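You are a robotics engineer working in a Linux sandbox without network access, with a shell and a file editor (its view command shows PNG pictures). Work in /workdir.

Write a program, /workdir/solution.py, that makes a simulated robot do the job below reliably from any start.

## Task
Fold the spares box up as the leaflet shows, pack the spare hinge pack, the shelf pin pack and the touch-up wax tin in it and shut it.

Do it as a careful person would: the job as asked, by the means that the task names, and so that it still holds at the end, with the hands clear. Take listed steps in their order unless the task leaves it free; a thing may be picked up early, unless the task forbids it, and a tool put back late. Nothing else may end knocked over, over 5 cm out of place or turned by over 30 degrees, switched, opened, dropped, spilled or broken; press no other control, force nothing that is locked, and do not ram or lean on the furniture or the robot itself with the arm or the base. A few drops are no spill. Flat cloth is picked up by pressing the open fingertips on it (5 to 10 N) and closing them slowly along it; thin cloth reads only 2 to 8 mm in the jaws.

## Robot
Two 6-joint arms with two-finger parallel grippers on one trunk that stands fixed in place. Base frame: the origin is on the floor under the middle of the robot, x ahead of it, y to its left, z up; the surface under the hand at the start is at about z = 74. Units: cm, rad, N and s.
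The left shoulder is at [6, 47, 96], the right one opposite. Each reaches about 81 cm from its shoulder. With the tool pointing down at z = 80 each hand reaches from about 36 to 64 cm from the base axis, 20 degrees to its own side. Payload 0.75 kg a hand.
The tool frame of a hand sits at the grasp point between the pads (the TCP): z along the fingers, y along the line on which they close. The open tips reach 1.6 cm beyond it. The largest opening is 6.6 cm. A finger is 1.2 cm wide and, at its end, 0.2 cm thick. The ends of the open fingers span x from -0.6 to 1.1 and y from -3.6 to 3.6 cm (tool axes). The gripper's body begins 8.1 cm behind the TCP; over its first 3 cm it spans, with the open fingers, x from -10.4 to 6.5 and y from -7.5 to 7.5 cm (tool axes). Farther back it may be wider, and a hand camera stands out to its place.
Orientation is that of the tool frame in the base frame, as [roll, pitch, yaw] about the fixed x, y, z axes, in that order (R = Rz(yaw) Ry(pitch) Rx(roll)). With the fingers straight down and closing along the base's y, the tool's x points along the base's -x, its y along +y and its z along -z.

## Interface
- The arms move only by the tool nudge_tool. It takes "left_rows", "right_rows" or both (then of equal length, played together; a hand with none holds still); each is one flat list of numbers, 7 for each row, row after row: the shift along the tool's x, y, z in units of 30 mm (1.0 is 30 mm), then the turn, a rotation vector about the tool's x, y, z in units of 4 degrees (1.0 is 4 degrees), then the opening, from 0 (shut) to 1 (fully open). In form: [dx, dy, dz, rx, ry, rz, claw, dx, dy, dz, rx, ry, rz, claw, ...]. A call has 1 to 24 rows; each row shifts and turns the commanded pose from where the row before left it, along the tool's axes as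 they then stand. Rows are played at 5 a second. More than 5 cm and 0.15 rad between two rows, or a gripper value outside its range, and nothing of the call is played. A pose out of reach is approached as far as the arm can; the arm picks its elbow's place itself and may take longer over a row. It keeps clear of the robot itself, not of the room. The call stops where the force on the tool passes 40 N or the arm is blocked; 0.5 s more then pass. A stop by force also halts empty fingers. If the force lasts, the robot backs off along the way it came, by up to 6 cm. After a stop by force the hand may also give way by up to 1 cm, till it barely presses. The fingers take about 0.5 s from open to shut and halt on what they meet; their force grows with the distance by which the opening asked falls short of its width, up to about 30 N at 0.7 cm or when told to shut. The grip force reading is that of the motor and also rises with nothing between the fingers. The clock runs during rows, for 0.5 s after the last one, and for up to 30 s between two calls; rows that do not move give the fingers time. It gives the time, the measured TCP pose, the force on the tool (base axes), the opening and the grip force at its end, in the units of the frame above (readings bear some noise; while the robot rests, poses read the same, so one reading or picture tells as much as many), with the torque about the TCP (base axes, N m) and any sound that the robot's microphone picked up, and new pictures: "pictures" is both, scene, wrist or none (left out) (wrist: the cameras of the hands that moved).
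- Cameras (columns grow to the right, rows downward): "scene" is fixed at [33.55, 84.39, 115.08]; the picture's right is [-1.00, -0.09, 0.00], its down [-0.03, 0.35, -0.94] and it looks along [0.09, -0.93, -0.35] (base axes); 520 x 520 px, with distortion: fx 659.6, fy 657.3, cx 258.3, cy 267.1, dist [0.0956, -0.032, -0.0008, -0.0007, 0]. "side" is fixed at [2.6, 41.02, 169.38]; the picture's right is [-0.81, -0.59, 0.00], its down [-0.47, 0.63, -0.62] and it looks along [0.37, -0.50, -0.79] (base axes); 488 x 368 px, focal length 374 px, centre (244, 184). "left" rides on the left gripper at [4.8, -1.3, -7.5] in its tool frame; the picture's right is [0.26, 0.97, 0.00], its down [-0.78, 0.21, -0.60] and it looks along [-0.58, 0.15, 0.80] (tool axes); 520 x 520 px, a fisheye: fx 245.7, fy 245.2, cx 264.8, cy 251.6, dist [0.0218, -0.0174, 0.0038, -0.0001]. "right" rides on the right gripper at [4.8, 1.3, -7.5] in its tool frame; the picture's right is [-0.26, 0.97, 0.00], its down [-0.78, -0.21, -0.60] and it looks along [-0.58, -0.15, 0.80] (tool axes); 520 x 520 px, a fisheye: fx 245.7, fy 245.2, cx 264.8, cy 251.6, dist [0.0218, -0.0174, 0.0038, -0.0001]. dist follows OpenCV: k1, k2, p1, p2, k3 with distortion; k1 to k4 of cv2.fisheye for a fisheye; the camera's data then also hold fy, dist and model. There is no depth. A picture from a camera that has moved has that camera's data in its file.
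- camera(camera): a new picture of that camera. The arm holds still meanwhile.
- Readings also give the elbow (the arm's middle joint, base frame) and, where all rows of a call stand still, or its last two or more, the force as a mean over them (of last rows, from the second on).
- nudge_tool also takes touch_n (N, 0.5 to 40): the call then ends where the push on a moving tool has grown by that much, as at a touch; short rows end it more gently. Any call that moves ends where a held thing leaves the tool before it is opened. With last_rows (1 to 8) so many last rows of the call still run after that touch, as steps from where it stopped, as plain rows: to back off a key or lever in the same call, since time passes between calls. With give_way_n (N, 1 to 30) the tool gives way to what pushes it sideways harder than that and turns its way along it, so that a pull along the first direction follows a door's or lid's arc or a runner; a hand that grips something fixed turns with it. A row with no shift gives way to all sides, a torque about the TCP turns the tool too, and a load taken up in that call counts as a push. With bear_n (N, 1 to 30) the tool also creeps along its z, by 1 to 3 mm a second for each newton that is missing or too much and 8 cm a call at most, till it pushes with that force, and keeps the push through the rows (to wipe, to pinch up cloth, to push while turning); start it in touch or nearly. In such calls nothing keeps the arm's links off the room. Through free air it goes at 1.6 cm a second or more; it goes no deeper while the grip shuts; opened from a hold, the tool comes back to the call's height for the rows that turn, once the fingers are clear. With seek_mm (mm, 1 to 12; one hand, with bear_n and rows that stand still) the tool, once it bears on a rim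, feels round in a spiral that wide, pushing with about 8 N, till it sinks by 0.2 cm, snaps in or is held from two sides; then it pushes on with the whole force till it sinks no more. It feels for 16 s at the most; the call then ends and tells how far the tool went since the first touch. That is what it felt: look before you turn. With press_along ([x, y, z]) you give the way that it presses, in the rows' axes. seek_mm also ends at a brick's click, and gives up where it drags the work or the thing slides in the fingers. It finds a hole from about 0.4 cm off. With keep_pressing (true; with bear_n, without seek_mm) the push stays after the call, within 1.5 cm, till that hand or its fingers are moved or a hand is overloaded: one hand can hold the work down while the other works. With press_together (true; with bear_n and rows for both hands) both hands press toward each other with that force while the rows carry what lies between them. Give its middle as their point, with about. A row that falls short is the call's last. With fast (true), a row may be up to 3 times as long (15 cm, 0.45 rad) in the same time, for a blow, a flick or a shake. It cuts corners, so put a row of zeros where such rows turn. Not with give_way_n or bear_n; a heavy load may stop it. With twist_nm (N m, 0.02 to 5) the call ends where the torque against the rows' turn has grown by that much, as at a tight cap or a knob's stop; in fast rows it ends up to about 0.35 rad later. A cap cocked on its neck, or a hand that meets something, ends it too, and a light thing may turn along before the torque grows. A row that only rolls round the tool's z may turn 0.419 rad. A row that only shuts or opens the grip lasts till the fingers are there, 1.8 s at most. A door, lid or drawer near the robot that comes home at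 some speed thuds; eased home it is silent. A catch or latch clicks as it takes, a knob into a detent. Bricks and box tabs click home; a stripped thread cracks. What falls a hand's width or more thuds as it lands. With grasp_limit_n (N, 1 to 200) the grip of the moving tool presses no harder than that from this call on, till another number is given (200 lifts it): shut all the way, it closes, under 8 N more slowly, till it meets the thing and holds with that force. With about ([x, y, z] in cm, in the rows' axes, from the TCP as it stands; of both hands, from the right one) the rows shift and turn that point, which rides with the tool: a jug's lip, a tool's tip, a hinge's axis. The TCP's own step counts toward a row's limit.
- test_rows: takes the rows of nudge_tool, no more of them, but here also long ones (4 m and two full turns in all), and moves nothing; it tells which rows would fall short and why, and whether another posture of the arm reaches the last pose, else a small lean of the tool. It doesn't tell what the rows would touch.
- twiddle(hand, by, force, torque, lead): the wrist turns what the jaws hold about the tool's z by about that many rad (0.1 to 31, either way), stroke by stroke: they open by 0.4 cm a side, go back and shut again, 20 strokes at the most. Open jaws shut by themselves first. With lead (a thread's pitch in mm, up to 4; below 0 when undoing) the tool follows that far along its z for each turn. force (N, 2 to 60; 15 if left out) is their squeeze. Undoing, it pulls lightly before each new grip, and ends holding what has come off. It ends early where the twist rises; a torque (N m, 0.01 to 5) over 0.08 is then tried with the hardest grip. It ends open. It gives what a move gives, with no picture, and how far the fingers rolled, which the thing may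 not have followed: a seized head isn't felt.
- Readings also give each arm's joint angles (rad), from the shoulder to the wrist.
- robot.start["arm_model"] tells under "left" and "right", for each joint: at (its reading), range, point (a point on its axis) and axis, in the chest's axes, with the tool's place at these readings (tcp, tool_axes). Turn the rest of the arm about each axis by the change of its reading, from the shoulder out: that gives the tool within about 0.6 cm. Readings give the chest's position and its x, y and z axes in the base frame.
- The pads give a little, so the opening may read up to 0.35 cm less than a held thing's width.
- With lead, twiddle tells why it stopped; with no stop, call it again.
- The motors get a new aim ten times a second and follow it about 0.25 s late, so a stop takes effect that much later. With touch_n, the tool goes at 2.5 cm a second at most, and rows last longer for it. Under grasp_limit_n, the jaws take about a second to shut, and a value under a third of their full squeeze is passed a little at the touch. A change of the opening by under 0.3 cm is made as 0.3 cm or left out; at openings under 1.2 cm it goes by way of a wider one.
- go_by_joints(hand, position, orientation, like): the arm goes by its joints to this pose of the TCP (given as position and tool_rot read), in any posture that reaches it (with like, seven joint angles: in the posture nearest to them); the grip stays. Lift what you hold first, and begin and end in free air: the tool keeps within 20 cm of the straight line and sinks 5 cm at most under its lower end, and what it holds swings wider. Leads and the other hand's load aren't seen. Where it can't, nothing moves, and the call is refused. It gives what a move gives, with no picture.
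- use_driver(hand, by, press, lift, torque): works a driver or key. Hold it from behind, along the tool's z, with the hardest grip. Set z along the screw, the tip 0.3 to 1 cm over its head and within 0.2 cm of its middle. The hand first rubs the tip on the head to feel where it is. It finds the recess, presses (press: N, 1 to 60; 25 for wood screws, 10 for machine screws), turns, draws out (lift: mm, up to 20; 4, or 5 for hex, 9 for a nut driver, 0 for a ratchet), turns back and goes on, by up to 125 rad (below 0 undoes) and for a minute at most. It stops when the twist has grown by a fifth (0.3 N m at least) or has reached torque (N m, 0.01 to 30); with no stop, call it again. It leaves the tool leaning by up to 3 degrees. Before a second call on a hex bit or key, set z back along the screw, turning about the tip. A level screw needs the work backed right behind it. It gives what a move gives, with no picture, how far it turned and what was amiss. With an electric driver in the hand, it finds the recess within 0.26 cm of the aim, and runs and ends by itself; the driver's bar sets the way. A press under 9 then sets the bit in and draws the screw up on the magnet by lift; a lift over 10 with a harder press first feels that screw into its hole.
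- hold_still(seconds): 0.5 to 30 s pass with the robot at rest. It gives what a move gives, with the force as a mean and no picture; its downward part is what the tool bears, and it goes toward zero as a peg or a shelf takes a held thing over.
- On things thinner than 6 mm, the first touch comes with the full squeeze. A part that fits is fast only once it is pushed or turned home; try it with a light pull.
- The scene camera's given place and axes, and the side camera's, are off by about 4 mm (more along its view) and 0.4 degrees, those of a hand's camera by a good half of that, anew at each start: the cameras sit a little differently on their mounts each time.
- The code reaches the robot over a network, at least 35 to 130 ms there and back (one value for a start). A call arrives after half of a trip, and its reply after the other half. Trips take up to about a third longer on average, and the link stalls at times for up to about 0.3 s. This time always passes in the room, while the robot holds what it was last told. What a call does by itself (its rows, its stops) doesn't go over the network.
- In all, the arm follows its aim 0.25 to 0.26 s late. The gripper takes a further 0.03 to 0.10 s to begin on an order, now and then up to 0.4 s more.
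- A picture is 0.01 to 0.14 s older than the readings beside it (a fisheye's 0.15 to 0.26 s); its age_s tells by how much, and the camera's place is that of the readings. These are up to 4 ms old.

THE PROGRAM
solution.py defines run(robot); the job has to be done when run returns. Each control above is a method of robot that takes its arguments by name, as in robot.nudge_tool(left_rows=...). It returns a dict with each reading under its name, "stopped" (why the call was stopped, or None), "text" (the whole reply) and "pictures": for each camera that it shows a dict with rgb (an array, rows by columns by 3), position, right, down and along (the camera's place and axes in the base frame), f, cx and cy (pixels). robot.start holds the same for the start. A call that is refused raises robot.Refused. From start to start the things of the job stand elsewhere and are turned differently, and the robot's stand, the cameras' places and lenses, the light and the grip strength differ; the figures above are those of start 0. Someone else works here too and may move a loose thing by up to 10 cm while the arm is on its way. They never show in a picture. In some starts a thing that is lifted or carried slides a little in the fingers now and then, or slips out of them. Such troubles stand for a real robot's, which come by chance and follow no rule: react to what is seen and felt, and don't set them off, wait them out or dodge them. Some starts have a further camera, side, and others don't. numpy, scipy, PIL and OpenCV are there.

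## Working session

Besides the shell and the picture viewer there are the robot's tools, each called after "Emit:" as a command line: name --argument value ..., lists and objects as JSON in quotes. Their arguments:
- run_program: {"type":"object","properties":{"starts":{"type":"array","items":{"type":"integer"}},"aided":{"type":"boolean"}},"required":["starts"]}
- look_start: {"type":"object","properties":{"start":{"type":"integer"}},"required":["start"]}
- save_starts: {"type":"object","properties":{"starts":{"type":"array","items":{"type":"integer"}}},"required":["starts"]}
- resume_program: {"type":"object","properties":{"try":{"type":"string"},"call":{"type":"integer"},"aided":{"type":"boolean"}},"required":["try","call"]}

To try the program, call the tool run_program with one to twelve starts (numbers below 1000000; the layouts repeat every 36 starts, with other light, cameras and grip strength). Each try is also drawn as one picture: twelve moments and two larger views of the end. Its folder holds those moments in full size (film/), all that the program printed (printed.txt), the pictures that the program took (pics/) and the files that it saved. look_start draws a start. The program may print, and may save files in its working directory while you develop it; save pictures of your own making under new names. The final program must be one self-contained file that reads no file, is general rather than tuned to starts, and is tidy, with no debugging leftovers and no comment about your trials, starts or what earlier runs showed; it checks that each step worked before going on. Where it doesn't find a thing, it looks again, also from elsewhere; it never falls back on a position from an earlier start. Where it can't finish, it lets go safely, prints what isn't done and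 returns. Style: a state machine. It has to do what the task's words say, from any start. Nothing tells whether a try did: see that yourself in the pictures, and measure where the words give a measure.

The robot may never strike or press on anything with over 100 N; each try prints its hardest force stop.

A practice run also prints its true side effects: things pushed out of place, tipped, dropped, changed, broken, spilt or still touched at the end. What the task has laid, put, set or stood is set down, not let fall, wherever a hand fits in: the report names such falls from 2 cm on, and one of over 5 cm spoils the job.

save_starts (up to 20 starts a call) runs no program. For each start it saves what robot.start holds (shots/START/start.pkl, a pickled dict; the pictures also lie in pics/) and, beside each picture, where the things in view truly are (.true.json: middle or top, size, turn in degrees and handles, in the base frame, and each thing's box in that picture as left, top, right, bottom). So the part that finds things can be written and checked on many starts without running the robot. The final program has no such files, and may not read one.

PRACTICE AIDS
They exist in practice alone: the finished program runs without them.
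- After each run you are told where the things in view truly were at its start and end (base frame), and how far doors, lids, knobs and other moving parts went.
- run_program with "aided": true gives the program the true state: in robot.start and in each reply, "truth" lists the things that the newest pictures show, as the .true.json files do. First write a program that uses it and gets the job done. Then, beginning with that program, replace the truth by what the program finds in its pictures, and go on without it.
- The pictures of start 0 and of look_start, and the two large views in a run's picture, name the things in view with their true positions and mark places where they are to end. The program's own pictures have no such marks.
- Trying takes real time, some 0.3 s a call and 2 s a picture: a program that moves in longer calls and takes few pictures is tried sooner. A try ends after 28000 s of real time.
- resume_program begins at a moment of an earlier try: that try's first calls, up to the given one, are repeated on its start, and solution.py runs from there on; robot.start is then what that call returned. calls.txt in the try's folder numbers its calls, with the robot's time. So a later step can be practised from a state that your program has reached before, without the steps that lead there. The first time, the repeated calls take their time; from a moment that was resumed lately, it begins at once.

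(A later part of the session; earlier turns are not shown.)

Emit:
run_program --starts '[14,34,3,1,22,31,33,8]' --aided true

```text
start 14: the program ran to its end; ended at 1926 s after 905 calls; force stops 0; side effects: none; picture: runs/073_start14/film.png
truly, at the start (base frame, cm): spares box middle [29.4, -15.1, 74.1], turned -12.0 degrees; spare hinge pack middle [31.3, -45.2, 75.2], turned -39.0 degrees; spares box inside top [29.4, -14.9, 74.3], turned -12.0 degrees; shelf pin pack middle [44.6, -35.2, 75.1], turned -19.0 degrees; touch-up wax tin middle [27.9, 33.7, 75.2], turned -158.0 degrees; spares box inner wall middle [25.9, -32.0, 74.1], turned to -0.0 degrees (shut 90.0, open 0.0); spares box wall top middle [26.5, -29.1, 74.1], turned to -0.0 degrees (shut 90.0, open 0.0); spares box back wall middle [31.7, -4.0, 74.1], turned to -0.0 degrees (shut 90.0, open 0.0); spares box front wall middle [27.1, -26.2, 74.1], turned to -0.0 degrees (shut 90.0, open 0.0); spares box left back ear middle [19.6, -1.6, 74.1], turned to 0.0 degrees (shut 90.0, open 0.0); spares box lid middle [33.9, 6.6, 74.1], turned to 0.0 degrees (shut 90.0, open 0.0); spares box right front ear middle [39.2, -28.6, 74.1], turned to -0.0 degrees (shut 90.0, open 0.0); spares box left lid wing middle [22.9, 9.2, 74.1], turned to 0.0 degrees (shut 90.0, open 0.0); spares box left side middle [17.3, -12.6, 74.1], turned to 0.0 degrees (shut 90.0, open 0.0); spares box right back ear middle [43.7, -6.5, 74.1], turned to 0.0 degrees (shut 90.0, open 0.0); spares box left front ear middle [15.1, -23.6, 74.1], turned to -0.0 degrees (shut 90.0, open 0.0)
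truly, at the end (base frame, cm): spares box middle [38.8, -7.0, 74.1], turned -5.0 degrees; spare hinge pack middle [42.2, -7.2, 75.5], turned 86.0 degrees; spares box inside top [38.8, -6.9, 74.3], turned -5.0 degrees; shelf pin pack middle [34.6, -10.1, 75.4], turned 86.0 degrees; touch-up wax tin middle [35.3, -3.1, 75.5], turned 128.0 degrees; spares box wall top middle [38.1, -15.4, 79.5], turned to 78.2 degrees (shut 90.0, open 0.0); spares box left front ear middle [31.4, -14.8, 76.8], turned to 89.6 degrees (shut 90.0, open 0.0); spares box front wall middle [38.0, -15.7, 76.8], turned to 89.6 degrees (shut 90.0, open 0.0); spares box inner wall middle [38.1, -15.0, 77.0], turned to 100.9 degrees (shut 90.0, open 0.0); spares box lid flap middle [38.1, -14.6, 76.8], turned to 87.1 degrees (shut 90.0, open 0.0); spares box right front ear middle [44.8, -15.9, 76.8], turned to 89.6 degrees (shut 90.0, open 0.0); spares box lid middle [38.8, -6.4, 79.2], turned to 92.9 degrees (shut 90.0, open 0.0); spares box left side middle [29.1, -6.2, 76.8], turned to 89.5 degrees (shut 90.0, open 0.0); spares box left lid wing middle [29.7, -5.9, 77.1], turned to 93.3 degrees (shut 90.0, open 0.0); spares box right lid wing middle [47.9, -7.5, 77.1], turned to 92.2 degrees (shut 90.0, open 0.0); spares box right side middle [48.4, -7.8, 76.8], turned to 89.5 degrees (shut 90.0, open 0.0)
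truly, parts that move: spares box inner wall turns from 90 (shut) to 0 (open) degrees: -0 at the start, -0 to 109.4 on the way, 100.9 at the end; spares box wall top turns from 90 (shut) to 0 (open) degrees: -0 at the start, -0 to 93.7 on the way, 78.2 at the end; spares box back wall turns from 90 (shut) to 0 (open) degrees: -0 at the start, -0.6 to 90.5 on the way, 88.7 at the end; spares box front wall turns from 90 (shut) to 0 (open) degrees: -0 at the start, -1.2 to 90.5 on the way, 89.6 at the end; spares box left back ear turns from 90 (shut) to 0 (open) degrees: 0 at the start, -61.3 to 138 on the way, 89.5 at the end; spares box lid turns from 90 (shut) to 0 (open) degrees: 0 at the start, -1.6 to 92.9 on the way, 92.9 at the end; spares box right front ear turns from 90 (shut) to 0 (open) degrees: -0 at the start, -58.3 to 144.7 on the way, 89.6 at the end; spares box left lid wing turns from 90 (shut) to 0 (open) degrees: 0 at the start, 0 to 157.8 on the way, 93.3 at the end
END 905 129 gap -2

start 34: the program ran to its end; ended at 2203 s after 1026 calls; force stops 1, the hardest at 40 N; side effects: none; picture: runs/073_start34/film.png
truly, at the start (base frame, cm): spares box middle [39.0, 7.9, 74.1], turned 25.0 degrees; spare hinge pack middle [36.0, -34.0, 75.2], turned 92.0 degrees; spares box inside top [38.9, 8.0, 74.3], turned 25.0 degrees; shelf pin pack middle [45.8, -21.3, 75.1], turned -100.0 degrees; touch-up wax tin middle [48.7, 35.1, 75.2], turned -59.0 degrees; spares box left front ear middle [32.5, -7.5, 74.1], turned to -0.0 degrees (shut 90.0, open 0.0); spares box back wall middle [34.2, 18.1, 74.1], turned to -0.0 degrees (shut 90.0, open 0.0); spares box left back ear middle [23.1, 12.9, 74.1], turned to 0.0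 degrees (shut 90.0, open 0.0); spares box left side middle [27.8, 2.7, 74.1], turned to 0.0 degrees (shut 90.0, open 0.0); spares box inner wall middle [46.2, -7.8, 74.1], turned to -0.0 degrees (shut 90.0, open 0.0); spares box wall top middle [45.0, -5.1, 74.1], turned to -0.0 degrees (shut 90.0, open 0.0); spares box front wall middle [43.7, -2.4, 74.1], turned to -0.0 degrees (shut 90.0, open 0.0); spares box lid middle [29.7, 27.9, 74.1], turned to 0.0 degrees (shut 90.0, open 0.0); spares box right back ear middle [45.4, 23.2, 74.1], turned to 0.0 degrees (shut 90.0, open 0.0); spares box right side middle [50.1, 13.0, 74.1], turned to 0.0 degrees (shut 90.0, open 0.0); spares box left lid wing middle [19.3, 23.5, 74.1], turned to 0.0 degrees (shut 90.0, open 0.0)
truly, at the end (base frame, cm): spares box middle [38.8, -8.2, 74.1], turned -5.0 degrees; spare hinge pack middle [42.3, -8.3, 75.5], turned -95.0 degrees; spares box inside top [38.8, -8.0, 74.3], turned -5.0 degrees; shelf pin pack middle [34.5, -11.1, 76.4], turned -96.0 degrees; touch-up wax tin middle [35.4, -4.2, 75.5], turned -130.0 degrees; spares box wall top middle [38.0, -16.5, 79.5], turned to 80.9 degrees (shut 90.0, open 0.0); spares box left front ear middle [31.3, -15.9, 76.8], turned to 89.6 degrees (shut 90.0, open 0.0); spares box front wall middle [38.0, -16.8, 76.8], turned to 89.5 degrees (shut 90.0, open 0.0); spares box inner wall middle [38.0, -16.1, 76.9], turned to 98.2 degrees (shut 90.0, open 0.0); spares box lid flap middle [38.1, -15.7, 76.9], turned to 86.4 degrees (shut 90.0, open 0.0); spares box right front ear middle [44.7, -17.1, 76.8], turned to 89.6 degrees (shut 90.0, open 0.0); spares box lid middle [38.8, -7.5, 79.3], turned to 93.5 degrees (shut 90.0, open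 0.0); spares box left side middle [29.1, -7.3, 76.8], turned to 89.5 degrees (shut 90.0, open 0.0); spares box left lid wing middle [29.7, -6.9, 77.2], turned to 91.5 degrees (shut 90.0, open 0.0); spares box right lid wing middle [47.8, -8.6, 77.2], turned to 93.8 degrees (shut 90.0, open 0.0); spares box right side middle [48.4, -9.1, 76.8], turned to 89.5 degrees (shut 90.0, open 0.0)
truly, parts that move: spares box left front ear turns from 90 (shut) to 0 (open) degrees: -0 at the start, -44.1 to 144.9 on the way, 89.6 at the end; spares box back wall turns from 90 (shut) to 0 (open) degrees: -0 at the start, -0.1 to 90.5 on the way, 87.7 at the end; spares box left back ear turns from 90 (shut) to 0 (open) degrees: 0 at the start, -44.1 to 143.8 on the way, 89.5 at the end; spares box left side turns from 90 (shut) to 0 (open) degrees: 0 at the start, 0 to 150.6 on the way, 89.5 at the end; spares box inner wall turns from 90 (shut) to 0 (open) degrees: -0 at the start, -0 to 109.5 on the way, 98.2 at the end; spares box wall top turns from 90 (shut) to 0 (open) degrees: -0 at the start, -0 to 106.5 on the way, 80.9 at the end; spares box front wall turns from 90 (shut) to 0 (open) degrees: -0 at the start, -1.2 to 90.5 on the way, 89.5 at the end; spares box lid turns from 90 (shut) to 0 (open) degrees: 0 at the start, -5.2 to 93.5 on the way, 93.5 at the end
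sides: no room to work
sides: no room to work
ears: a hand fell short
back_wall: stopped in row 1 (right hand): the force on the tool passed its limit at 40 N (the readings are from after the stop); the commanded pose is now the measured one
pack: missed the shelf pin pack
END 1026 154 gap 0

start 3: the program ran to its end; ended at 2125 s after 967 calls; force stops 1, the hardest at 40 N; side effects: none; picture: runs/073_start3/film.png
truly, at the start (base frame, cm): spares box middle [50.4, -1.0, 74.1], turned 5.0 degrees; spare hinge pack middle [38.2, -29.8, 75.2], turned -70.0 degrees; spares box inside top [50.4, -0.8, 74.3], turned 5.0 degrees; shelf pin pack middle [32.3, -16.8, 75.1], turned 3.0 degrees; touch-up wax tin middle [31.9, 44.7, 75.2], turned -160.0 degrees; spares box left front ear middle [39.2, -13.3, 74.1], turned to -0.0 degrees (shut 90.0, open 0.0); spares box inner wall middle [51.9, -18.2, 74.1], turned to -0.0 degrees (shut 90.0, open 0.0); spares box wall top middle [51.7, -15.3, 74.1], turned to -0.0 degrees (shut 90.0, open 0.0); spares box front wall middle [51.4, -12.3, 74.1], turned to -0.0 degrees (shut 90.0, open 0.0); spares box left back ear middle [37.2, 9.1, 74.1], turned to 0.0 degrees (shut 90.0, open 0.0); spares box left lid wing middle [37.3, 20.4, 74.1], turned to 0.0 degrees (shut 90.0, open 0.0); spares box left side middle [38.2, -2.1, 74.1], turned to 0.0 degrees (shut 90.0, open 0.0); spares box back wall middle [49.5, 10.3, 74.1], turned to -0.0 degrees (shut 90.0, open 0.0); spares box right front ear middle [63.7, -11.1, 74.1], turned to -0.0 degrees (shut 90.0, open 0.0); spares box lid middle [48.5, 21.0, 74.1], turned to 0.0 degrees (shut 90.0, open 0.0); spares box lid flap middle [47.6, 31.4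, 74.1], turned to 0.0 degrees (shut 90.0, open 0.0)
truly, at the end (base frame, cm): spares box middle [39.5, -5.6, 74.1], turned -1.0 degrees; spare hinge pack middle [43.1, -5.7, 75.5], turned 90.0 degrees; spares box inside top [39.5, -5.5, 74.3], turned -1.0 degrees; shelf pin pack middle [35.6, -8.8, 75.4], turned 89.0 degrees; touch-up wax tin middle [35.9, -2.3, 75.5], turned 138.0 degrees; spares box wall top middle [39.4, -14.0, 79.5], turned to 83.7 degrees (shut 90.0, open 0.0); spares box left front ear middle [32.6, -13.9, 76.8], turned to 89.6 degrees (shut 90.0, open 0.0); spares box front wall middle [39.4, -14.3, 76.8], turned to 89.5 degrees (shut 90.0, open 0.0); spares box inner wall middle [39.4, -13.6, 76.9], turned to 95.5 degrees (shut 90.0, open 0.0); spares box lid flap middle [39.4, -13.2, 76.9], turned to 86.3 degrees (shut 90.0, open 0.0); spares box left side middle [29.8, -5.5, 76.8], turned to 89.5 degrees (shut 90.0, open 0.0); spares box left lid wing middle [30.3, -5.1, 77.2], turned to 89.6 degrees (shut 90.0, open 0.0); spares box lid middle [39.5, -4.9, 79.3], turned to 93.5 degrees (shut 90.0, open 0.0); spares box left back ear middle [32.9, 2.8, 76.8], turned to 89.5 degrees (shut 90.0, open 0.0); spares box back wall middle [39.6, 3.1, 76.8], turned to 87.7 degrees (shut 90.0, open 0.0); spares box right lid wing middle [48.5, -5.4, 77.2], turned to 95.2 degrees (shut 90.0, open 0.0)
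truly, parts that move: spares box left front ear turns from 90 (shut) to 0 (open) degrees: -0 at the start, -44.6 to 142.7 on the way, 89.6 at the end; spares box inner wall turns from 90 (shut) to 0 (open) degrees: -0 at the start, -0 to 109.1 on the way, 95.5 at the end; spares box wall top turns from 90 (shut) to 0 (open) degrees: -0 at the start, -0 to 109.1 on the way, 83.7 at the end; spares box front wall turns from 90 (shut) to 0 (open) degrees: -0 at the start, -0.2 to 90.5 on the way, 89.5 at the end; spares box left back ear turns from 90 (shut) to 0 (open) degrees: 0 at the start, -44.5 to 138.9 on the way, 89.5 at the end; spares box left lid wing turns from 90 (shut) to 0 (open) degrees: 0 at the start, 0 to 154 on the way, 89.6 at the end; spares box left side turns from 90 (shut) to 0 (open) degrees: 0 at the start, 0 to 150.8 on the way, 89.5 at the end; spares box back wall turns from 90 (shut) to 0 (open) degrees: -0 at the start, -0.4 to 90.5 on the way, 87.7 at the end
tuck: stopped in row 15 (left hand): the force on the tool passed its limit at 40 N (the readings are from after the stop); the commanded pose is now the measured one
END 967 145 gap -1

start 1: the program ran to its end; ended at 1125 s after 529 calls; force stops 0; side effects: none; picture: runs/073_start1/film.png
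truly, at the start (base frame, cm): spares box middle [33.0, 1.0, 74.1], turned 14.0 degrees; spare hinge pack middle [36.8, -39.1, 75.2], turned -2.0 degrees; spares box inside top [33.0, 1.2, 74.3], turned 14.0 degrees; shelf pin pack middle [39.2, -27.0, 75.1], turned 11.0 degrees; touch-up wax tin middle [54.0, 29.0, 75.2], turned 139.0 degrees; spares box right back ear middle [42.3, 14.8, 74.1], turned to 0.0 degrees (shut 90.0, open 0.0); spares box right side middle [45.0, 3.9, 74.1], turned to 0.0 degrees (shut 90.0, open 0.0); spares box back wall middle [30.3, 12.0, 74.1], turned to -0.0 degrees (shut 90.0, open 0.0); spares box right lid wing middle [38.6, 25.5, 74.1], turned to 0.0 degrees (shut 90.0, open 0.0); spares box lid middle [27.8, 22.5, 74.1], turned to 0.0 degrees (shut 90.0, open 0.0); box leaflet middle [60.7, -1.7, 87.3], turned -88.0 degrees; spares box inner wall middle [37.1, -15.8, 74.1], turned to -0.0 degrees (shut 90.0, open 0.0); spares box wall top middle [36.4, -12.9, 74.1], turned to -0.0 degrees (shut 90.0, open 0.0); spares box right front ear middle [47.6, -7.0, 74.1], turned to -0.0 degrees (shut 90.0, open 0.0); spares box front wall middle [35.7, -10.0, 74.1], turned to -0.0 degrees (shut 90.0, open 0.0); spares box left back ear middle [18.4, 9.0, 74.1], turned to 0.0 degrees (shut 90.0, open 0.0)
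truly, at the end (base frame, cm): spares box middle [32.1, -5.7, 74.1], turned 1.0 degrees; spare hinge pack middle [36.0, -51.0, 75.2], turned -2.0 degrees; spares box inside top [32.1, -5.6, 74.3], turned 1.0 degrees; shelf pin pack middle [51.3, -50.9, 75.1], turned 12.0 degrees; touch-up wax tin middle [54.0, 29.0, 75.2], turned 139.0 degrees; spares box lid flap middle [31.5, 26.7, 74.1], turned to 0.0 degrees (shut 90.0, open 0.0); spares box inner wall middle [32.5, -22.5, 75.8], turned to 30.8 degrees (shut 90.0, open 0.0); spares box wall top middle [32.4, -20.0, 74.2], turned to 5.5 degrees (shut 90.0, open 0.0); spares box front wall middle [32.4, -17.1, 74.2], turned to 0.1 degrees (shut 90.0, open 0.0); spares box left front ear middle [25.6, -14.4, 76.8], turned to 85.3 degrees (shut 90.0, open 0.0); spares box lid middle [31.7, 16.4, 74.2], turned to -0.0 degrees (shut 90.0, open 0.0); spares box right front ear middle [39.1, -14.1, 76.9], turned to 86.6 degrees (shut 90.0, open 0.0); spares box left lid wing middle [20.4, 16.5, 74.2], turned to 0.2 degrees (shut 90.0, open 0.0); spares box right lid wing middle [42.9, 17.0, 74.2], turned to 0.0 degrees (shut 90.0, open 0.0); spares box left side middle [22.5, -5.9, 76.8], turned to 89.3 degrees (shut 90.0, open 0.0); spares box left back ear middle [21.2, 5.1, 76.8], turned to -21.1 degrees (shut 90.0, open 0.0)
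truly, parts that move: spares box right back ear turns from 90 (shut) to 0 (open) degrees: 0 at the start, -27.9 to 144 on the way, 85.9 at the end; spares box right side turns from 90 (shut) to 0 (open) degrees: 0 at the start, 0 to 146.9 on the way, 88.3 at the end; spares box back wall turns from 90 (shut) to 0 (open) degrees: -0 at the start, -0.6 to 0.3 on the way, 0 at the end; spares box right lid wing turns from 90 (shut) to 0 (open) degrees: 0 at the start, 0 to 0 on the way, 0 at the end; spares box lid turns from 90 (shut) to 0 (open) degrees: 0 at the start, -0.1 to 0.2 on the way, -0 at the end; spares box inner wall turns from 90 (shut) to 0 (open) degrees: -0 at the start, -0 to 67 on the way, 30.8 at the end; spares box wall top turns from 90 (shut) to 0 (open) degrees: -0 at the start, -0 to 19.5 on the way, 5.5 at the end; spares box right front ear turns from 90 (shut) to 0 (open) degrees: -0 at the start, -27.9 to 145.4 on the way, 86.6 at the end
ears: a hand fell short
ears: a hand fell short
ears: a hand fell short
ears: a hand fell short
ears: a hand fell short
Not done: ears, front wall, back wall, lid flaps, pack, lift lid, shut, tuck, check
END 529 78 gap 180

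start 22: the program ran to its end; ended at 2559 s after 1401 calls; force stops 0; side effects: none; picture: runs/073_start22/film.png
truly, at the start (base frame, cm): spares box middle [32.3, 0.8, 74.1], turned 7.0 degrees; spare hinge pack middle [55.3, -32.1, 75.2], turned 63.0 degrees; spares box inside top [32.3, 0.9, 74.3], turned 7.0 degrees; shelf pin pack middle [36.8, -28.2, 75.1], turned 85.0 degrees; touch-up wax tin middle [47.7, 35.8, 75.2], turned 12.0 degrees; spares box inner wall middle [34.5, -16.3, 74.1], turned to -0.0 degrees (shut 90.0, open 0.0); spares box wall top middle [34.1, -13.4, 74.1], turned to -0.0 degrees (shut 90.0, open 0.0); spares box front wall middle [33.7, -10.5, 74.1], turned to -0.0 degrees (shut 90.0, open 0.0); spares box right front ear middle [45.9, -8.8, 74.1], turned to -0.0 degrees (shut 90.0, open 0.0); spares box back wall middle [30.8, 12.0, 74.1], turned to -0.0 degrees (shut 90.0, open 0.0); spares box right back ear middle [43.1, 13.5, 74.1], turned to 0.0 degrees (shut 90.0, open 0.0); spares box left front ear middle [21.5, -11.9, 74.1], turned to -0.0 degrees (shut 90.0, open 0.0); spares box right side middle [44.5, 2.3, 74.1], turned to 0.0 degrees (shut 90.0, open 0.0); spares box lid middle [29.5, 22.7, 74.1], turned to 0.0 degrees (shut 90.0, open 0.0); spares box left back ear middle [18.7, 10.4, 74.1], turned to 0.0 degrees (shut 90.0, open 0.0); spares box left side middle [20.1, -0.8, 74.1], turned to 0.0 degrees (shut 90.0, open 0.0)
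truly, at the end (base frame, cm): spares box middle [38.8, -6.5, 74.1], turned -3.0 degrees; spare hinge pack middle [42.4, -6.4, 75.5], turned 87.0 degrees; spares box inside top [38.8, -6.4, 74.3], turned -3.0 degrees; shelf pin pack middle [34.8, -9.8, 75.4], turned -92.0 degrees; touch-up wax tin middle [47.7, 35.8, 75.2], turned 12.0 degrees; spares box lid flap middle [40.3, 24.5, 77.3], turned to 65.3 degrees (shut 90.0, open 0.0); spares box left lid wing middle [30.7, 16.2, 76.9], turned to 92.1 degrees (shut 90.0, open 0.0); spares box wall top middle [38.4, -14.9, 79.5], turned to 81.1 degrees (shut 90.0, open 0.0); spares box left front ear middle [31.6, -14.5, 76.8], turned to 89.6 degrees (shut 90.0, open 0.0); spares box front wall middle [38.4, -15.2, 76.8], turned to 89.5 degrees (shut 90.0, open 0.0); spares box inner wall middle [38.4, -14.5, 76.9], turned to 98.1 degrees (shut 90.0, open 0.0); spares box lid middle [39.8, 15.5, 74.9], turned to -0.8 degrees (shut 90.0, open 0.0); spares box right front ear middle [45.1, -15.2, 76.8], turned to 89.6 degrees (shut 90.0, open 0.0); spares box right lid wing middle [48.8, 15.4, 76.9], turned to 96.3 degrees (shut 90.0, open 0.0); spares box left side middle [29.1, -6.1, 76.8], turned to 89.7 degrees (shut 90.0, open 0.0); spares box left back ear middle [32.5, 2.4, 76.8], turned to 84.6 degrees (shut 90.0, open 0.0)
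truly, parts that move: spares box inner wall turns from 90 (shut) to 0 (open) degrees: -0 at the start, -0 to 109.4 on the way, 98.1 at the end; spares box wall top turns from 90 (shut) to 0 (open) degrees: -0 at the start, -0 to 111.3 on the way, 81.1 at the end; spares box front wall turns from 90 (shut) to 0 (open) degrees: -0 at the start, -0.8 to 90.5 on the way, 89.5 at the end; spares box right front ear turns from 90 (shut) to 0 (open) degrees: -0 at the start, -27.9 to 146.7 on the way, 89.6 at the end; spares box back wall turns from 90 (shut) to 0 (open) degrees: -0 at the start, -0.5 to 86.3 on the way, 3.5 at the end; spares box right back ear turns from 90 (shut) to 0 (open) degrees: 0 at the start, -27.9 to 145.6 on the way, 86.2 at the end; spares box left front ear turns from 90 (shut) to 0 (open) degrees: -0 at the start, -53.3 to 143.1 on the way, 89.6 at the end; spares box right side turns from 90 (shut) to 0 (open) degrees: 0 at the start, 0 to 146.8 on the way, 89.4 at the end
pack: can't find the touch-up wax tin
pack: can't find the touch-up wax tin
pack: can't find the touch-up wax tin
pack: can't find the touch-up wax tin
pack: can't find the touch-up wax tin
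Not done: pack, lift lid, shut, tuck, check
END 1401 318 gap 177

start 31: the program ran to its end; ended at 2697 s after 1058 calls; force stops 0; side effects: none; picture: runs/073_start31/film.png
truly, at the start (base frame, cm): spares box middle [40.2, -14.3, 74.1], turned 22.0 degrees; spare hinge pack middle [41.9, -41.9, 75.2], turned 178.0 degrees; spares box inside top [40.2, -14.2, 74.3], turned 22.0 degrees; shelf pin pack middle [28.8, -44.1, 75.1], turned 62.0 degrees; touch-up wax tin middle [45.2, 26.3, 75.2], turned -97.0 degrees; spares box back wall middle [36.1, -3.8, 74.1], turned to -0.0 degrees (shut 90.0, open 0.0); spares box lid middle [32.1, 6.2, 74.1], turned to 0.0 degrees (shut 90.0, open 0.0); spares box left lid wing middle [21.5, 2.4, 74.1], turned to 0.0 degrees (shut 90.0, open 0.0); spares box left back ear middle [24.7, -8.4, 74.1], turned to 0.0 degrees (shut 90.0, open 0.0); spares box lid flap middle [28.2, 15.8, 74.1], turned to 0.0 degrees (shut 90.0, open 0.0); spares box right lid wing middle [42.4, 10.7, 74.1], turned to 0.0 degrees (shut 90.0, open 0.0); spares box right back ear middle [47.5, 0.7, 74.1], turned to 0.0 degrees (shut 90.0, open 0.0); spares box left side middle [28.8, -18.9, 74.1], turned to 0.0 degrees (shut 90.0, open 0.0); spares box left front ear middle [33.0, -29.3, 74.1], turned to -0.0 degrees (shut 90.0, open 0.0); spares box inner wall middle [46.6, -30.4, 74.1], turned to -0.0 degrees (shut 90.0, open 0.0); spares box wall top middle [45.5, -27.6, 74.1], turned to -0.0 degrees (shut 90.0, open 0.0)
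truly, at the end (base frame, cm): spares box middle [51.4, -31.3, 74.1], turned -88.0 degrees; spare hinge pack middle [51.9, -34.7, 75.5], turned -178.0 degrees; spares box inside top [51.6, -31.3, 74.3], turned -88.0 degrees; shelf pin pack middle [48.2, -27.7, 75.4], turned 2.0 degrees; touch-up wax tin middle [55.0, -27.2, 75.5], turned 40.0 degrees; spares box wall top middle [43.1, -31.6, 79.5], turned to 89.4 degrees (shut 90.0, open 0.0); spares box front wall middle [42.7, -31.6, 76.8], turned to 89.5 degrees (shut 90.0, open 0.0); spares box inner wall middle [43.4, -31.6, 76.8], turned to 89.8 degrees (shut 90.0, open 0.0); spares box left front ear middle [42.8, -24.8, 76.8], turned to 89.6 degrees (shut 90.0, open 0.0); spares box right side middle [51.8, -40.9, 76.8], turned to 89.3 degrees (shut 90.0, open 0.0); spares box lid flap middle [58.5, -31.0, 95.8], turned to 7.4 degrees (shut 90.0, open 0.0); spares box right lid wing middle [59.8, -40.2, 85.7], turned to 89.5 degrees (shut 90.0, open 0.0); spares box lid middle [61.5, -30.9, 85.9], turned to 57.9 degrees (shut 90.0, open 0.0); spares box left side middle [51.0, -21.6, 76.8], turned to 89.2 degrees (shut 90.0, open 0.0); spares box right back ear middle [60.2, -37.7, 76.8], turned to 86.3 degrees (shut 90.0, open 0.0); spares box left lid wing middle [59.1, -21.2, 85.7], turned to 75.4 degrees (shut 90.0, open 0.0)
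truly, parts that move: spares box back wall turns from 90 (shut) to 0 (open) degrees: -0 at the start, -0.7 to 90.6 on the way, 47.5 at the end; spares box lid turns from 90 (shut) to 0 (open) degrees: 0 at the start, -1.6 to 93.7 on the way, 57.9 at the end; spares box left lid wing turns from 90 (shut) to 0 (open) degrees: 0 at the start, 0 to 152.1 on the way, 75.4 at the end; spares box left back ear turns from 90 (shut) to 0 (open) degrees: 0 at the start, -30.2 to 146.1 on the way, 86.7 at the end; spares box lid flap turns from 90 (shut) to 0 (open) degrees: 0 at the start, -52.6 to 122 on the way, 7.4 at the end; spares box right lid wing turns from 90 (shut) to 0 (open) degrees: 0 at the start, 0 to 154.1 on the way, 89.5 at the end; spares box right back ear turns from 90 (shut) to 0 (open) degrees: 0 at the start, -28 to 144.6 on the way, 86.3 at the end; spares box left side turns from 90 (shut) to 0 (open) degrees: 0 at the start, 0 to 147.4 on the way, 89.2 at the end
check: can't make out the lid
tuck: can't make out the lid and the flap
recover: can't make out the box
recover: can't make out the box
recover: can't make out the box
recover: can't make out the box
Not done: tuck, check
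END 1058 171 gap 90

start 33: the program ran to its end; ended at 487 s after 278 calls; force stops 0; side effects: none; picture: runs/073_start33/film.png
truly, at the start (base frame, cm): spares box middle [39.3, -18.6, 74.1], turned -22.0 degrees; spare hinge pack middle [48.6, -56.2, 75.2], turned 52.0 degrees; spares box inside top [39.3, -18.4, 74.3], turned -22.0 degrees; shelf pin pack middle [33.6, -41.7, 75.1], turned -19.0 degrees; touch-up wax tin middle [37.3, 23.2, 75.2], turned -111.0 degrees; spares box inner wall middle [32.9, -34.6, 74.1], turned to -0.0 degrees (shut 90.0, open 0.0); spares box wall top middle [33.9, -31.9, 74.1], turned to -0.0 degrees (shut 90.0, open 0.0); spares box front wall middle [35.1, -29.1, 74.1], turned to -0.0 degrees (shut 90.0, open 0.0); spares box right front ear middle [46.5, -33.6, 74.1], turned to -0.0 degrees (shut 90.0, open 0.0); spares box left back ear middle [32.0, -3.6, 74.1], turned to 0.0 degrees (shut 90.0, open 0.0); spares box left lid wing middle [37.1, 6.4, 74.1], turned to 0.0 degrees (shut 90.0, open 0.0); spares box left front ear middle [23.7, -24.5, 74.1], turned to -0.0 degrees (shut 90.0, open 0.0); spares box left side middle [27.8, -14.0, 74.1], turned to 0.0 degrees (shut 90.0, open 0.0); spares box back wall middle [43.4, -8.1, 74.1], turned to -0.0 degrees (shut 90.0, open 0.0); spares box lid middle [47.4, 2.0, 74.1], turned to 0.0 degrees (shut 90.0, open 0.0); spares box right side middle [50.7, -23.2, 74.1], turned to 0.0 degrees (shut 90.0, open 0.0)
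truly, at the end (base frame, cm): spares box middle [39.3, -18.6, 74.1], turned -22.0 degrees; spare hinge pack middle [48.6, -56.2, 75.2], turned 52.0 degrees; spares box inside top [39.3, -18.4, 74.3], turned -22.0 degrees; shelf pin pack middle [33.6, -41.7, 75.1], turned -19.0 degrees; touch-up wax tin middle [37.3, 23.2, 75.2], turned -111.0 degrees; spares box inner wall middle [32.9, -34.6, 74.1], turned to -0.0 degrees (shut 90.0, open 0.0); spares box wall top middle [33.9, -31.9, 74.1], turned to -0.0 degrees (shut 90.0, open 0.0); spares box front wall middle [35.1, -29.1, 74.1], turned to -0.0 degrees (shut 90.0, open 0.0); spares box left front ear middle [23.7, -24.5, 74.1], turned to -0.0 degrees (shut 90.0, open 0.0); spares box right front ear middle [46.5, -33.6, 74.1], turned to -0.0 degrees (shut 90.0, open 0.0); spares box left side middle [27.8, -14.0, 74.1], turned to 0.0 degrees (shut 90.0, open 0.0); spares box right side middle [50.7, -23.2, 74.1], turned to 0.0 degrees (shut 90.0, open 0.0); spares box left lid wing middle [37.1, 6.4, 74.1], turned to 0.0 degrees (shut 90.0, open 0.0); spares box back wall middle [43.4, -8.1, 74.1], turned to -0.0 degrees (shut 90.0, open 0.0); spares box lid flap middle [51.3, 11.6, 74.1], turned to 0.0 degrees (shut 90.0, open 0.0); spares box left back ear middle [32.0, -3.6, 74.1], turned to 0.0 degrees (shut 90.0, open 0.0)
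truly, parts that move: spares box inner wall turns from 90 (shut) to 0 (open) degrees: -0 at the start, -0 to -0 on the way, -0 at the end; spares box wall top turns from 90 (shut) to 0 (open) degrees: -0 at the start, -0 to -0 on the way, -0 at the end; spares box front wall turns from 90 (shut) to 0 (open) degrees: -0 at the start, -0 to -0 on the way, -0 at the end; spares box right front ear turns from 90 (shut) to 0 (open) degrees: -0 at the start, -0 to -0 on the way, -0 at the end; spares box left back ear turns from 90 (shut) to 0 (open) degrees: 0 at the start, 0 to 0 on the way, 0 at the end; spares box left lid wing turns from 90 (shut) to 0 (open) degrees: 0 at the start, 0 to 0 on the way, 0 at the end; spares box left front ear turns from 90 (shut) to 0 (open) degrees: -0 at the start, -0 to -0 on the way, -0 at the end; spares box left side turns from 90 (shut) to 0 (open) degrees: 0 at the start, 0 to 0 on the way, 0 at the end
survey: the left hand can't reach [49.3  6.3 73.5]
survey: the left hand can't reach [49.4  6.4 73.5]
survey: the left hand can't reach [49.4  6.4 73.5]
survey: the left hand can't reach [49.4  6.4 73.5]
survey: the left hand can't reach [49.4  6.5 73.5]
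Not done: survey, sides, crease inner wall, ears, front wall, back wall, lid flaps, pack, lift lid, shut, tuck, check
END 278 70 gap 180

start 8: the program ran to its end; ended at 1714 s after 845 calls; force stops 1, the hardest at 41 N; side effects: none; picture: runs/073_start8/film.png
truly, at the start (base frame, cm): spares box middle [46.5, 1.7, 74.1], turned -6.0 degrees; spare hinge pack middle [51.1, -41.1, 75.2], turned 150.0 degrees; spares box inside top [46.5, 1.9, 74.3], turned -6.0 degrees; shelf pin pack middle [29.6, -24.0, 75.1], turned 142.0 degrees; touch-up wax tin middle [33.1, 43.2, 75.2], turned 168.0 degrees; spares box left back ear middle [35.4, 14.2, 74.1], turned to 0.0 degrees (shut 90.0, open 0.0); spares box left lid wing middle [37.5, 25.2, 74.1], turned to 0.0 degrees (shut 90.0, open 0.0); spares box back wall middle [47.6, 13.0, 74.1], turned to -0.0 degrees (shut 90.0, open 0.0); spares box lid middle [48.7, 23.7, 74.1], turned to 0.0 degrees (shut 90.0, open 0.0); spares box left side middle [34.2, 3.0, 74.1], turned to 0.0 degrees (shut 90.0, open 0.0); spares box inner wall middle [44.7, -15.4, 74.1], turned to -0.0 degrees (shut 90.0, open 0.0); spares box lid flap middle [49.7, 34.0, 74.1], turned to 0.0 degrees (shut 90.0, open 0.0); spares box wall top middle [45.0, -12.5, 74.1], turned to -0.0 degrees (shut 90.0, open 0.0); spares box left front ear middle [33.1, -8.2, 74.1], turned to -0.0 degrees (shut 90.0, open 0.0); spares box right back ear middle [59.8, 11.7, 74.1], turned to 0.0 degrees (shut 90.0, open 0.0); spares box right lid wing middle [59.9, 22.9, 74.1], turned to 0.0 degrees (shut 90.0, open 0.0)
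truly, at the end (base frame, cm): spares box middle [40.4, -7.4, 74.1], turned -1.0 degrees; spare hinge pack middle [44.0, -7.2, 75.5], turned -92.0 degrees; spares box inside top [40.4, -7.2, 74.3], turned -1.0 degrees; shelf pin pack middle [22.1, -31.8, 75.1], turned 132.0 degrees; touch-up wax tin middle [33.1, 43.2, 75.2], turned 168.0 degrees; spares box lid flap middle [41.2, 23.7, 77.2], turned to 65.4 degrees (shut 90.0, open 0.0); spares box wall top middle [40.2, -15.7, 79.5], turned to 79.6 degrees (shut 90.0, open 0.0); spares box left front ear middle [33.4, -15.5, 76.9], turned to 89.6 degrees (shut 90.0, open 0.0); spares box left lid wing middle [31.9, 15.2, 76.9], turned to 94.0 degrees (shut 90.0, open 0.0); spares box front wall middle [40.2, -16.1, 76.8], turned to 89.6 degrees (shut 90.0, open 0.0); spares box inner wall middle [40.2, -15.3, 77.0], turned to 99.5 degrees (shut 90.0, open 0.0); spares box right front ear middle [47.0, -15.9, 76.9], turned to 89.6 degrees (shut 90.0, open 0.0); spares box lid middle [40.9, 14.7, 74.8], turned to -1.1 degrees (shut 90.0, open 0.0); spares box right lid wing middle [50.1, 14.8, 76.9], turned to 92.1 degrees (shut 90.0, open 0.0); spares box left side middle [30.7, -7.1, 76.8], turned to 88.7 degrees (shut 90.0, open 0.0); spares box right side middle [50.1, -7.6, 76.8], turned to 88.7 degrees (shut 90.0, open 0.0)
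truly, parts that move: spares box left back ear turns from 90 (shut) to 0 (open) degrees: 0 at the start, -61.9 to 145.3 on the way, 85.9 at the end; spares box left lid wing turns from 90 (shut) to 0 (open) degrees: 0 at the start, 0 to 157 on the way, 94 at the end; spares box back wall turns from 90 (shut) to 0 (open) degrees: -0 at the start, -0.6 to 85.4 on the way, 3.6 at the end; spares box lid turns from 90 (shut) to 0 (open) degrees: 0 at the start, -5.3 to 11 on the way, -1.1 at the end; spares box left side turns from 90 (shut) to 0 (open) degrees: 0 at the start, 0 to 155.8 on the way, 88.7 at the end; spares box inner wall turns from 90 (shut) to 0 (open) degrees: -0 at the start, -0 to 109.4 on the way, 99.5 at the end; spares box lid flap turns from 90 (shut) to 0 (open) degrees: 0 at the start, -13.4 to 126.1 on the way, 65.4 at the end; spares box wall top turns from 90 (shut) to 0 (open) degrees: -0 at the start, -0 to 100.7 on the way, 79.6 at the end
sides: missed the shelf pin pack
sides: can't reach the shelf pin pack
pack: stopped in row 1 (right hand): the force on the tool passed its limit at 41 N (the readings are from after the stop); the commanded pose is now the measured one
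pack: can't reach the shelf pin pack
pack: can't reach the shelf pin pack
pack: can't reach the shelf pin pack
pack: can't reach the shelf pin pack
Not done: pack, lift lid, shut, tuck, check
END 845 127 gap 177
```

```bash
cd /workdir; echo "--- 1"; grep -B4 -m1 FAULT runs/073_start1/trace.txt | cut -c1-200; echo "--- 22"; grep -B10 -m1 FAULT runs/073_start22/trace.txt | cut -c1-160; echo "--- 31"; sed -n '/== tuck/,$p' runs/073_start31/trace.txt | head -24 | cut -c1-170; echo "--- 8"; head -20 runs/073_start8/trace.txt | cut -c1-170; sed -n '/== pack/,$p' runs/073_start8/trace.txt | head -14 | cut -c1-170
```

```text
--- 1
#433   look l 1p q0.90 fbe=-11/-11 @32.2,-6.1,1 e0.1,-0.3,-0
#433 sweep_ear l
#447   look l 1p q0.77 fbe=85/86 @32.3,-5.9,1 e0.2,-0.2,-0
#450 slide r [37.5 -4.   8. ]
#457 FAULT a hand fell short ['ears:173', 'arrange:324', 'perform:44', 'perform:214', 'slide:61', 'go:247', 'play:244', 'play:356']
--- 22
#727   sight wax inf [-0.12 -0.64] -3 
#730   sight wax inf [-0.12 -0.64] -3 
#765   sight wax inf [-0.1  -0.82] -81 
#768   sight wax inf [-0.1  -0.82] -81 
#771   sight wax inf [-0.1  -0.82] -81 
#774   sight wax inf [-0.1  -0.82] -81 
#809   sight wax inf [-0.34 -1.14] 63 
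#812   sight wax inf [-0.34 -1.14] 63 
#815   sight wax inf [-0.34 -1.14] 63 
#818   sight wax inf [-0.34 -1.14] 63 
#849 FAULT can't find the touch-up wax tin ['pack:253', 'locate:366']
--- 31
== tuck #823 t=1774 fw=89/90 top=75/82 in=100/97 bw=2/84 lid=24/55 flap=62/61 ns=89/89? nW=92/90 nfe=90/90 nbe=90/89 fs=89/89? fW=92/92 ffe=90/90? fbe=90/89 @35.3,-6.1,9 
#829   look r 1p q0.65 lid=54/53 flap=62/61 @35.8,-6.6,8 e-0.6,0.7,1
#833   look r 1p q0.66 lid=55/55 flap=59/61 @35.9,-6.8,8 e-0.6,0.6,1
#837   look r 1p q0.69 lid=59/59 flap=59/61 @36.0,-6.9,8 e-0.5,0.6,1
#846   look r 1p q0.80 lid=88/87 @36.2,-6.9,9 e-0.6,0.4,1
== check #857 t=1875 fw=89/90 top=75/89 in=100/90 bw=89/84 lid=3/67 flap=88/-6 ns=90/90? nW=91/90 nfe=90/90? nbe=90/89 fs=90/90? fW=92/92 ffe=90/90 fbe=90/89 @36.2,-6.9,9
#886   look r 8p q0.36 bw=88/54 lid=90/60 flap=88/2 @36.2,-6.9,9 e-0.4,0.3,1
#886 FAULT can't make out the lid ['check:375', 'look:37', 'look:200']
== recover #886 t=1966 fw=89/90? top=75/89 in=100/90? bw=88/54 lid=90/60 flap=88/2 ns=90/90 nW=91/90 nfe=90/90 nbe=90/87 fs=90/90 fW=92/91 ffe=90/90? fbe=90/87 @36.2,-6.9
#896   look l 2p q0.65 bw=60/52 flap=88/19 @37.1,-7.2,-1 e-0.4,0.5,0
== lift_lid #896 t=1998 fw=89/90? top=75/89 in=100/90 bw=60/52 lid=43/53 flap=88/19 ns=90/90 nW=91/90 nfe=90/90? nbe=90/87 fs=90/90 fW=92/91 ffe=90/90? fbe=90/87 @37.1,-7
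== shut #896 t=1998 fw=89/90? top=75/89 in=100/90 bw=60/52 lid=43/53 flap=88/19 ns=90/90 nW=91/90 nfe=90/90? nbe=90/87 fs=90/90 fW=92/91 ffe=90/90? fbe=90/87 @37.1,-7.2,-
#896 press r
#905 bring_lid_over l
#915   look l 2p q0.60 lid=46/55 flap=87/19 @37.1,-7.1,-1 e-0.4,0.6,0
== tuck #922 t=2086 fw=88/90 top=75/89 in=100/90 bw=60/71 lid=46/56 flap=87/19? ns=90/90? nW=92/86 nfe=90/90 nbe=90/112 fs=91/89? fW=93/88 ffe=90/90 fbe=90/116 @37.1,-7.1
#942   look r 4p q-0.00 lid=59/58 flap=87/7 nW=92/75 @37.1,-7.1,-1 e-14.3,24.2,87
#942 FAULT can't make out the lid and the flap ['tuck:327', 'lower_lid:316', 'look:37', 'look:200']
== recover #942 t=2151 fw=88/90 top=75/89 in=100/90 bw=90/48? lid=59/58 flap=87/7 ns=90/89 nW=92/75 nfe=90/90 nbe=90/87 fs=91/89? fW=93/90? ffe=90/90 fbe=90/86? @37.1,-7.
#975   look l 7p q-0.00 flap=87/7 nW=92/75 @37.1,-7.1,-1 e-14.3,24.2,87
#975 FAULT can't make out the box ['recover:398', 'look:37', 'look:200']
== recover #975 t=2289 fw=88/90 top=75/89 in=100/90 bw=55/48? lid=35/58 flap=87/7 ns=90/89 nW=92/75 nfe=90/90 nbe=90/87 fs=91/89? fW=93/90 ffe=90/90 fbe=90/86? @37.1,-7.1
#1002   look l 7p q-0.00 flap=87/7 nW=92/75 @37.1,-7.1,-1 e-14.3,24.2,87
#1002 FAULT can't make out the box ['recover:398', 'look:37', 'look:200']
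--- 8
== survey #0 t=0 
== sides #83 t=164  @46.6,1.4,-6 e-0.0,-0.4,-0
#83 drag l [28.5  2.  -6.1]
#101   look l 2p q0.92  @33.2,1.8,-5 e-0.1,-0.2,-1
#101 drag r [27.8  2.  -4.6]
#115   look r 1p q0.89  @29.5,1.8,-5 e0.1,-0.1,-1
#115 prise r far side
#129   look r 1p q0.92 fs=13/12 @29.5,1.6,-5 e-0.0,-0.0,-0
#129 prise r far side
#144   look r 1p q0.90 fs=32/32 @29.1,1.6,-6 e0.0,0.0,0
#144 press l
#152 fold_over r
#171   look r 1p q0.80 fs=93/94 @29.2,1.1,-6 e0.0,-0.2,-0
#175 aside shelf pin pack
#179   sight pin 0.06 [-0.1  -0.04] 0 
#182   sight pin 0.04 [-0.16 -0.03] -1 
#185 FAULT missed the shelf pin pack ['sides:151', 'prise_up:113', 'arrange:321', 'put_aside:55', 'put_aside:452', '__enter__:141', 'in_hand:439', 'pick:415']
== recover #185 t=381 fs=93/94 ffe=-38/-37 fbe=-30/-37? @29.2,1.1,-6 e0.0,-0.2,-0
#193   look l 1p q0.90  @29.1,1.1,-6 e-0.1,-0.2,-0
== sides #193 t=396 fs=93/94 ffe=-38/-37 fbe=-36/-37 @29.1,1.1,-6 e-0.1,-0.2,-0
== pack #749 t=1552 fw=89/90? top=78/80 in=100/100 bw=-0/4 flap=66/65 ns=89/89 nW=93/94 nfe=90/90? nbe=86/86 fs=89/89 fW=92/92 ffe=90/90? fbe=86/86 @40.2,-7.4,-2 e-0.1,0.
#754   sight hinge inf [-0.07 -0.25] 0 
#757   sight hinge 0.07 [-0.24 -0.32] 0 
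#761   look r 1p q0.83  @40.2,-7.5,-2 e-0.1,-0.1,-1
#764   sight hinge 0.05 [-0.24 -0.23] 0 
#778   sight hinge 0.04 [-0.05 -0.17] -1 
#781   sight pin 0.06 [-0.24 -0.05] 0 
#781 aside shelf pin pack
#784   sight pin 0.05 [-0.22 -0.06] 0 
#788   sight pin 0.32 [ 1.71 -1.8 ] -52 (4.2, 2.2, 6.0)
#791   sight pin 0.37 [ 1.05 -1.23] -87 (4.2, 2.2, 6.0)
#794   sight pin 0.07 [-0.19 -0.02] 0 
#800 FAULT stopped in row 1 (right hand): the force on the tool passed its limit at 41 N (the readings are from after the stop); the commanded pose is now the me ['pack:2
== recover #800 t=1637 fw=90/90 top=78/80 in=100/100 bw=2/4? flap=66/65 ns=89/89 nW=93/94 nfe=90/90 nbe=87/86 fs=89/89 fW=92/92? ffe=90/90 fbe=87/86? @40.2,-7.5,-2 e-0.2,
```

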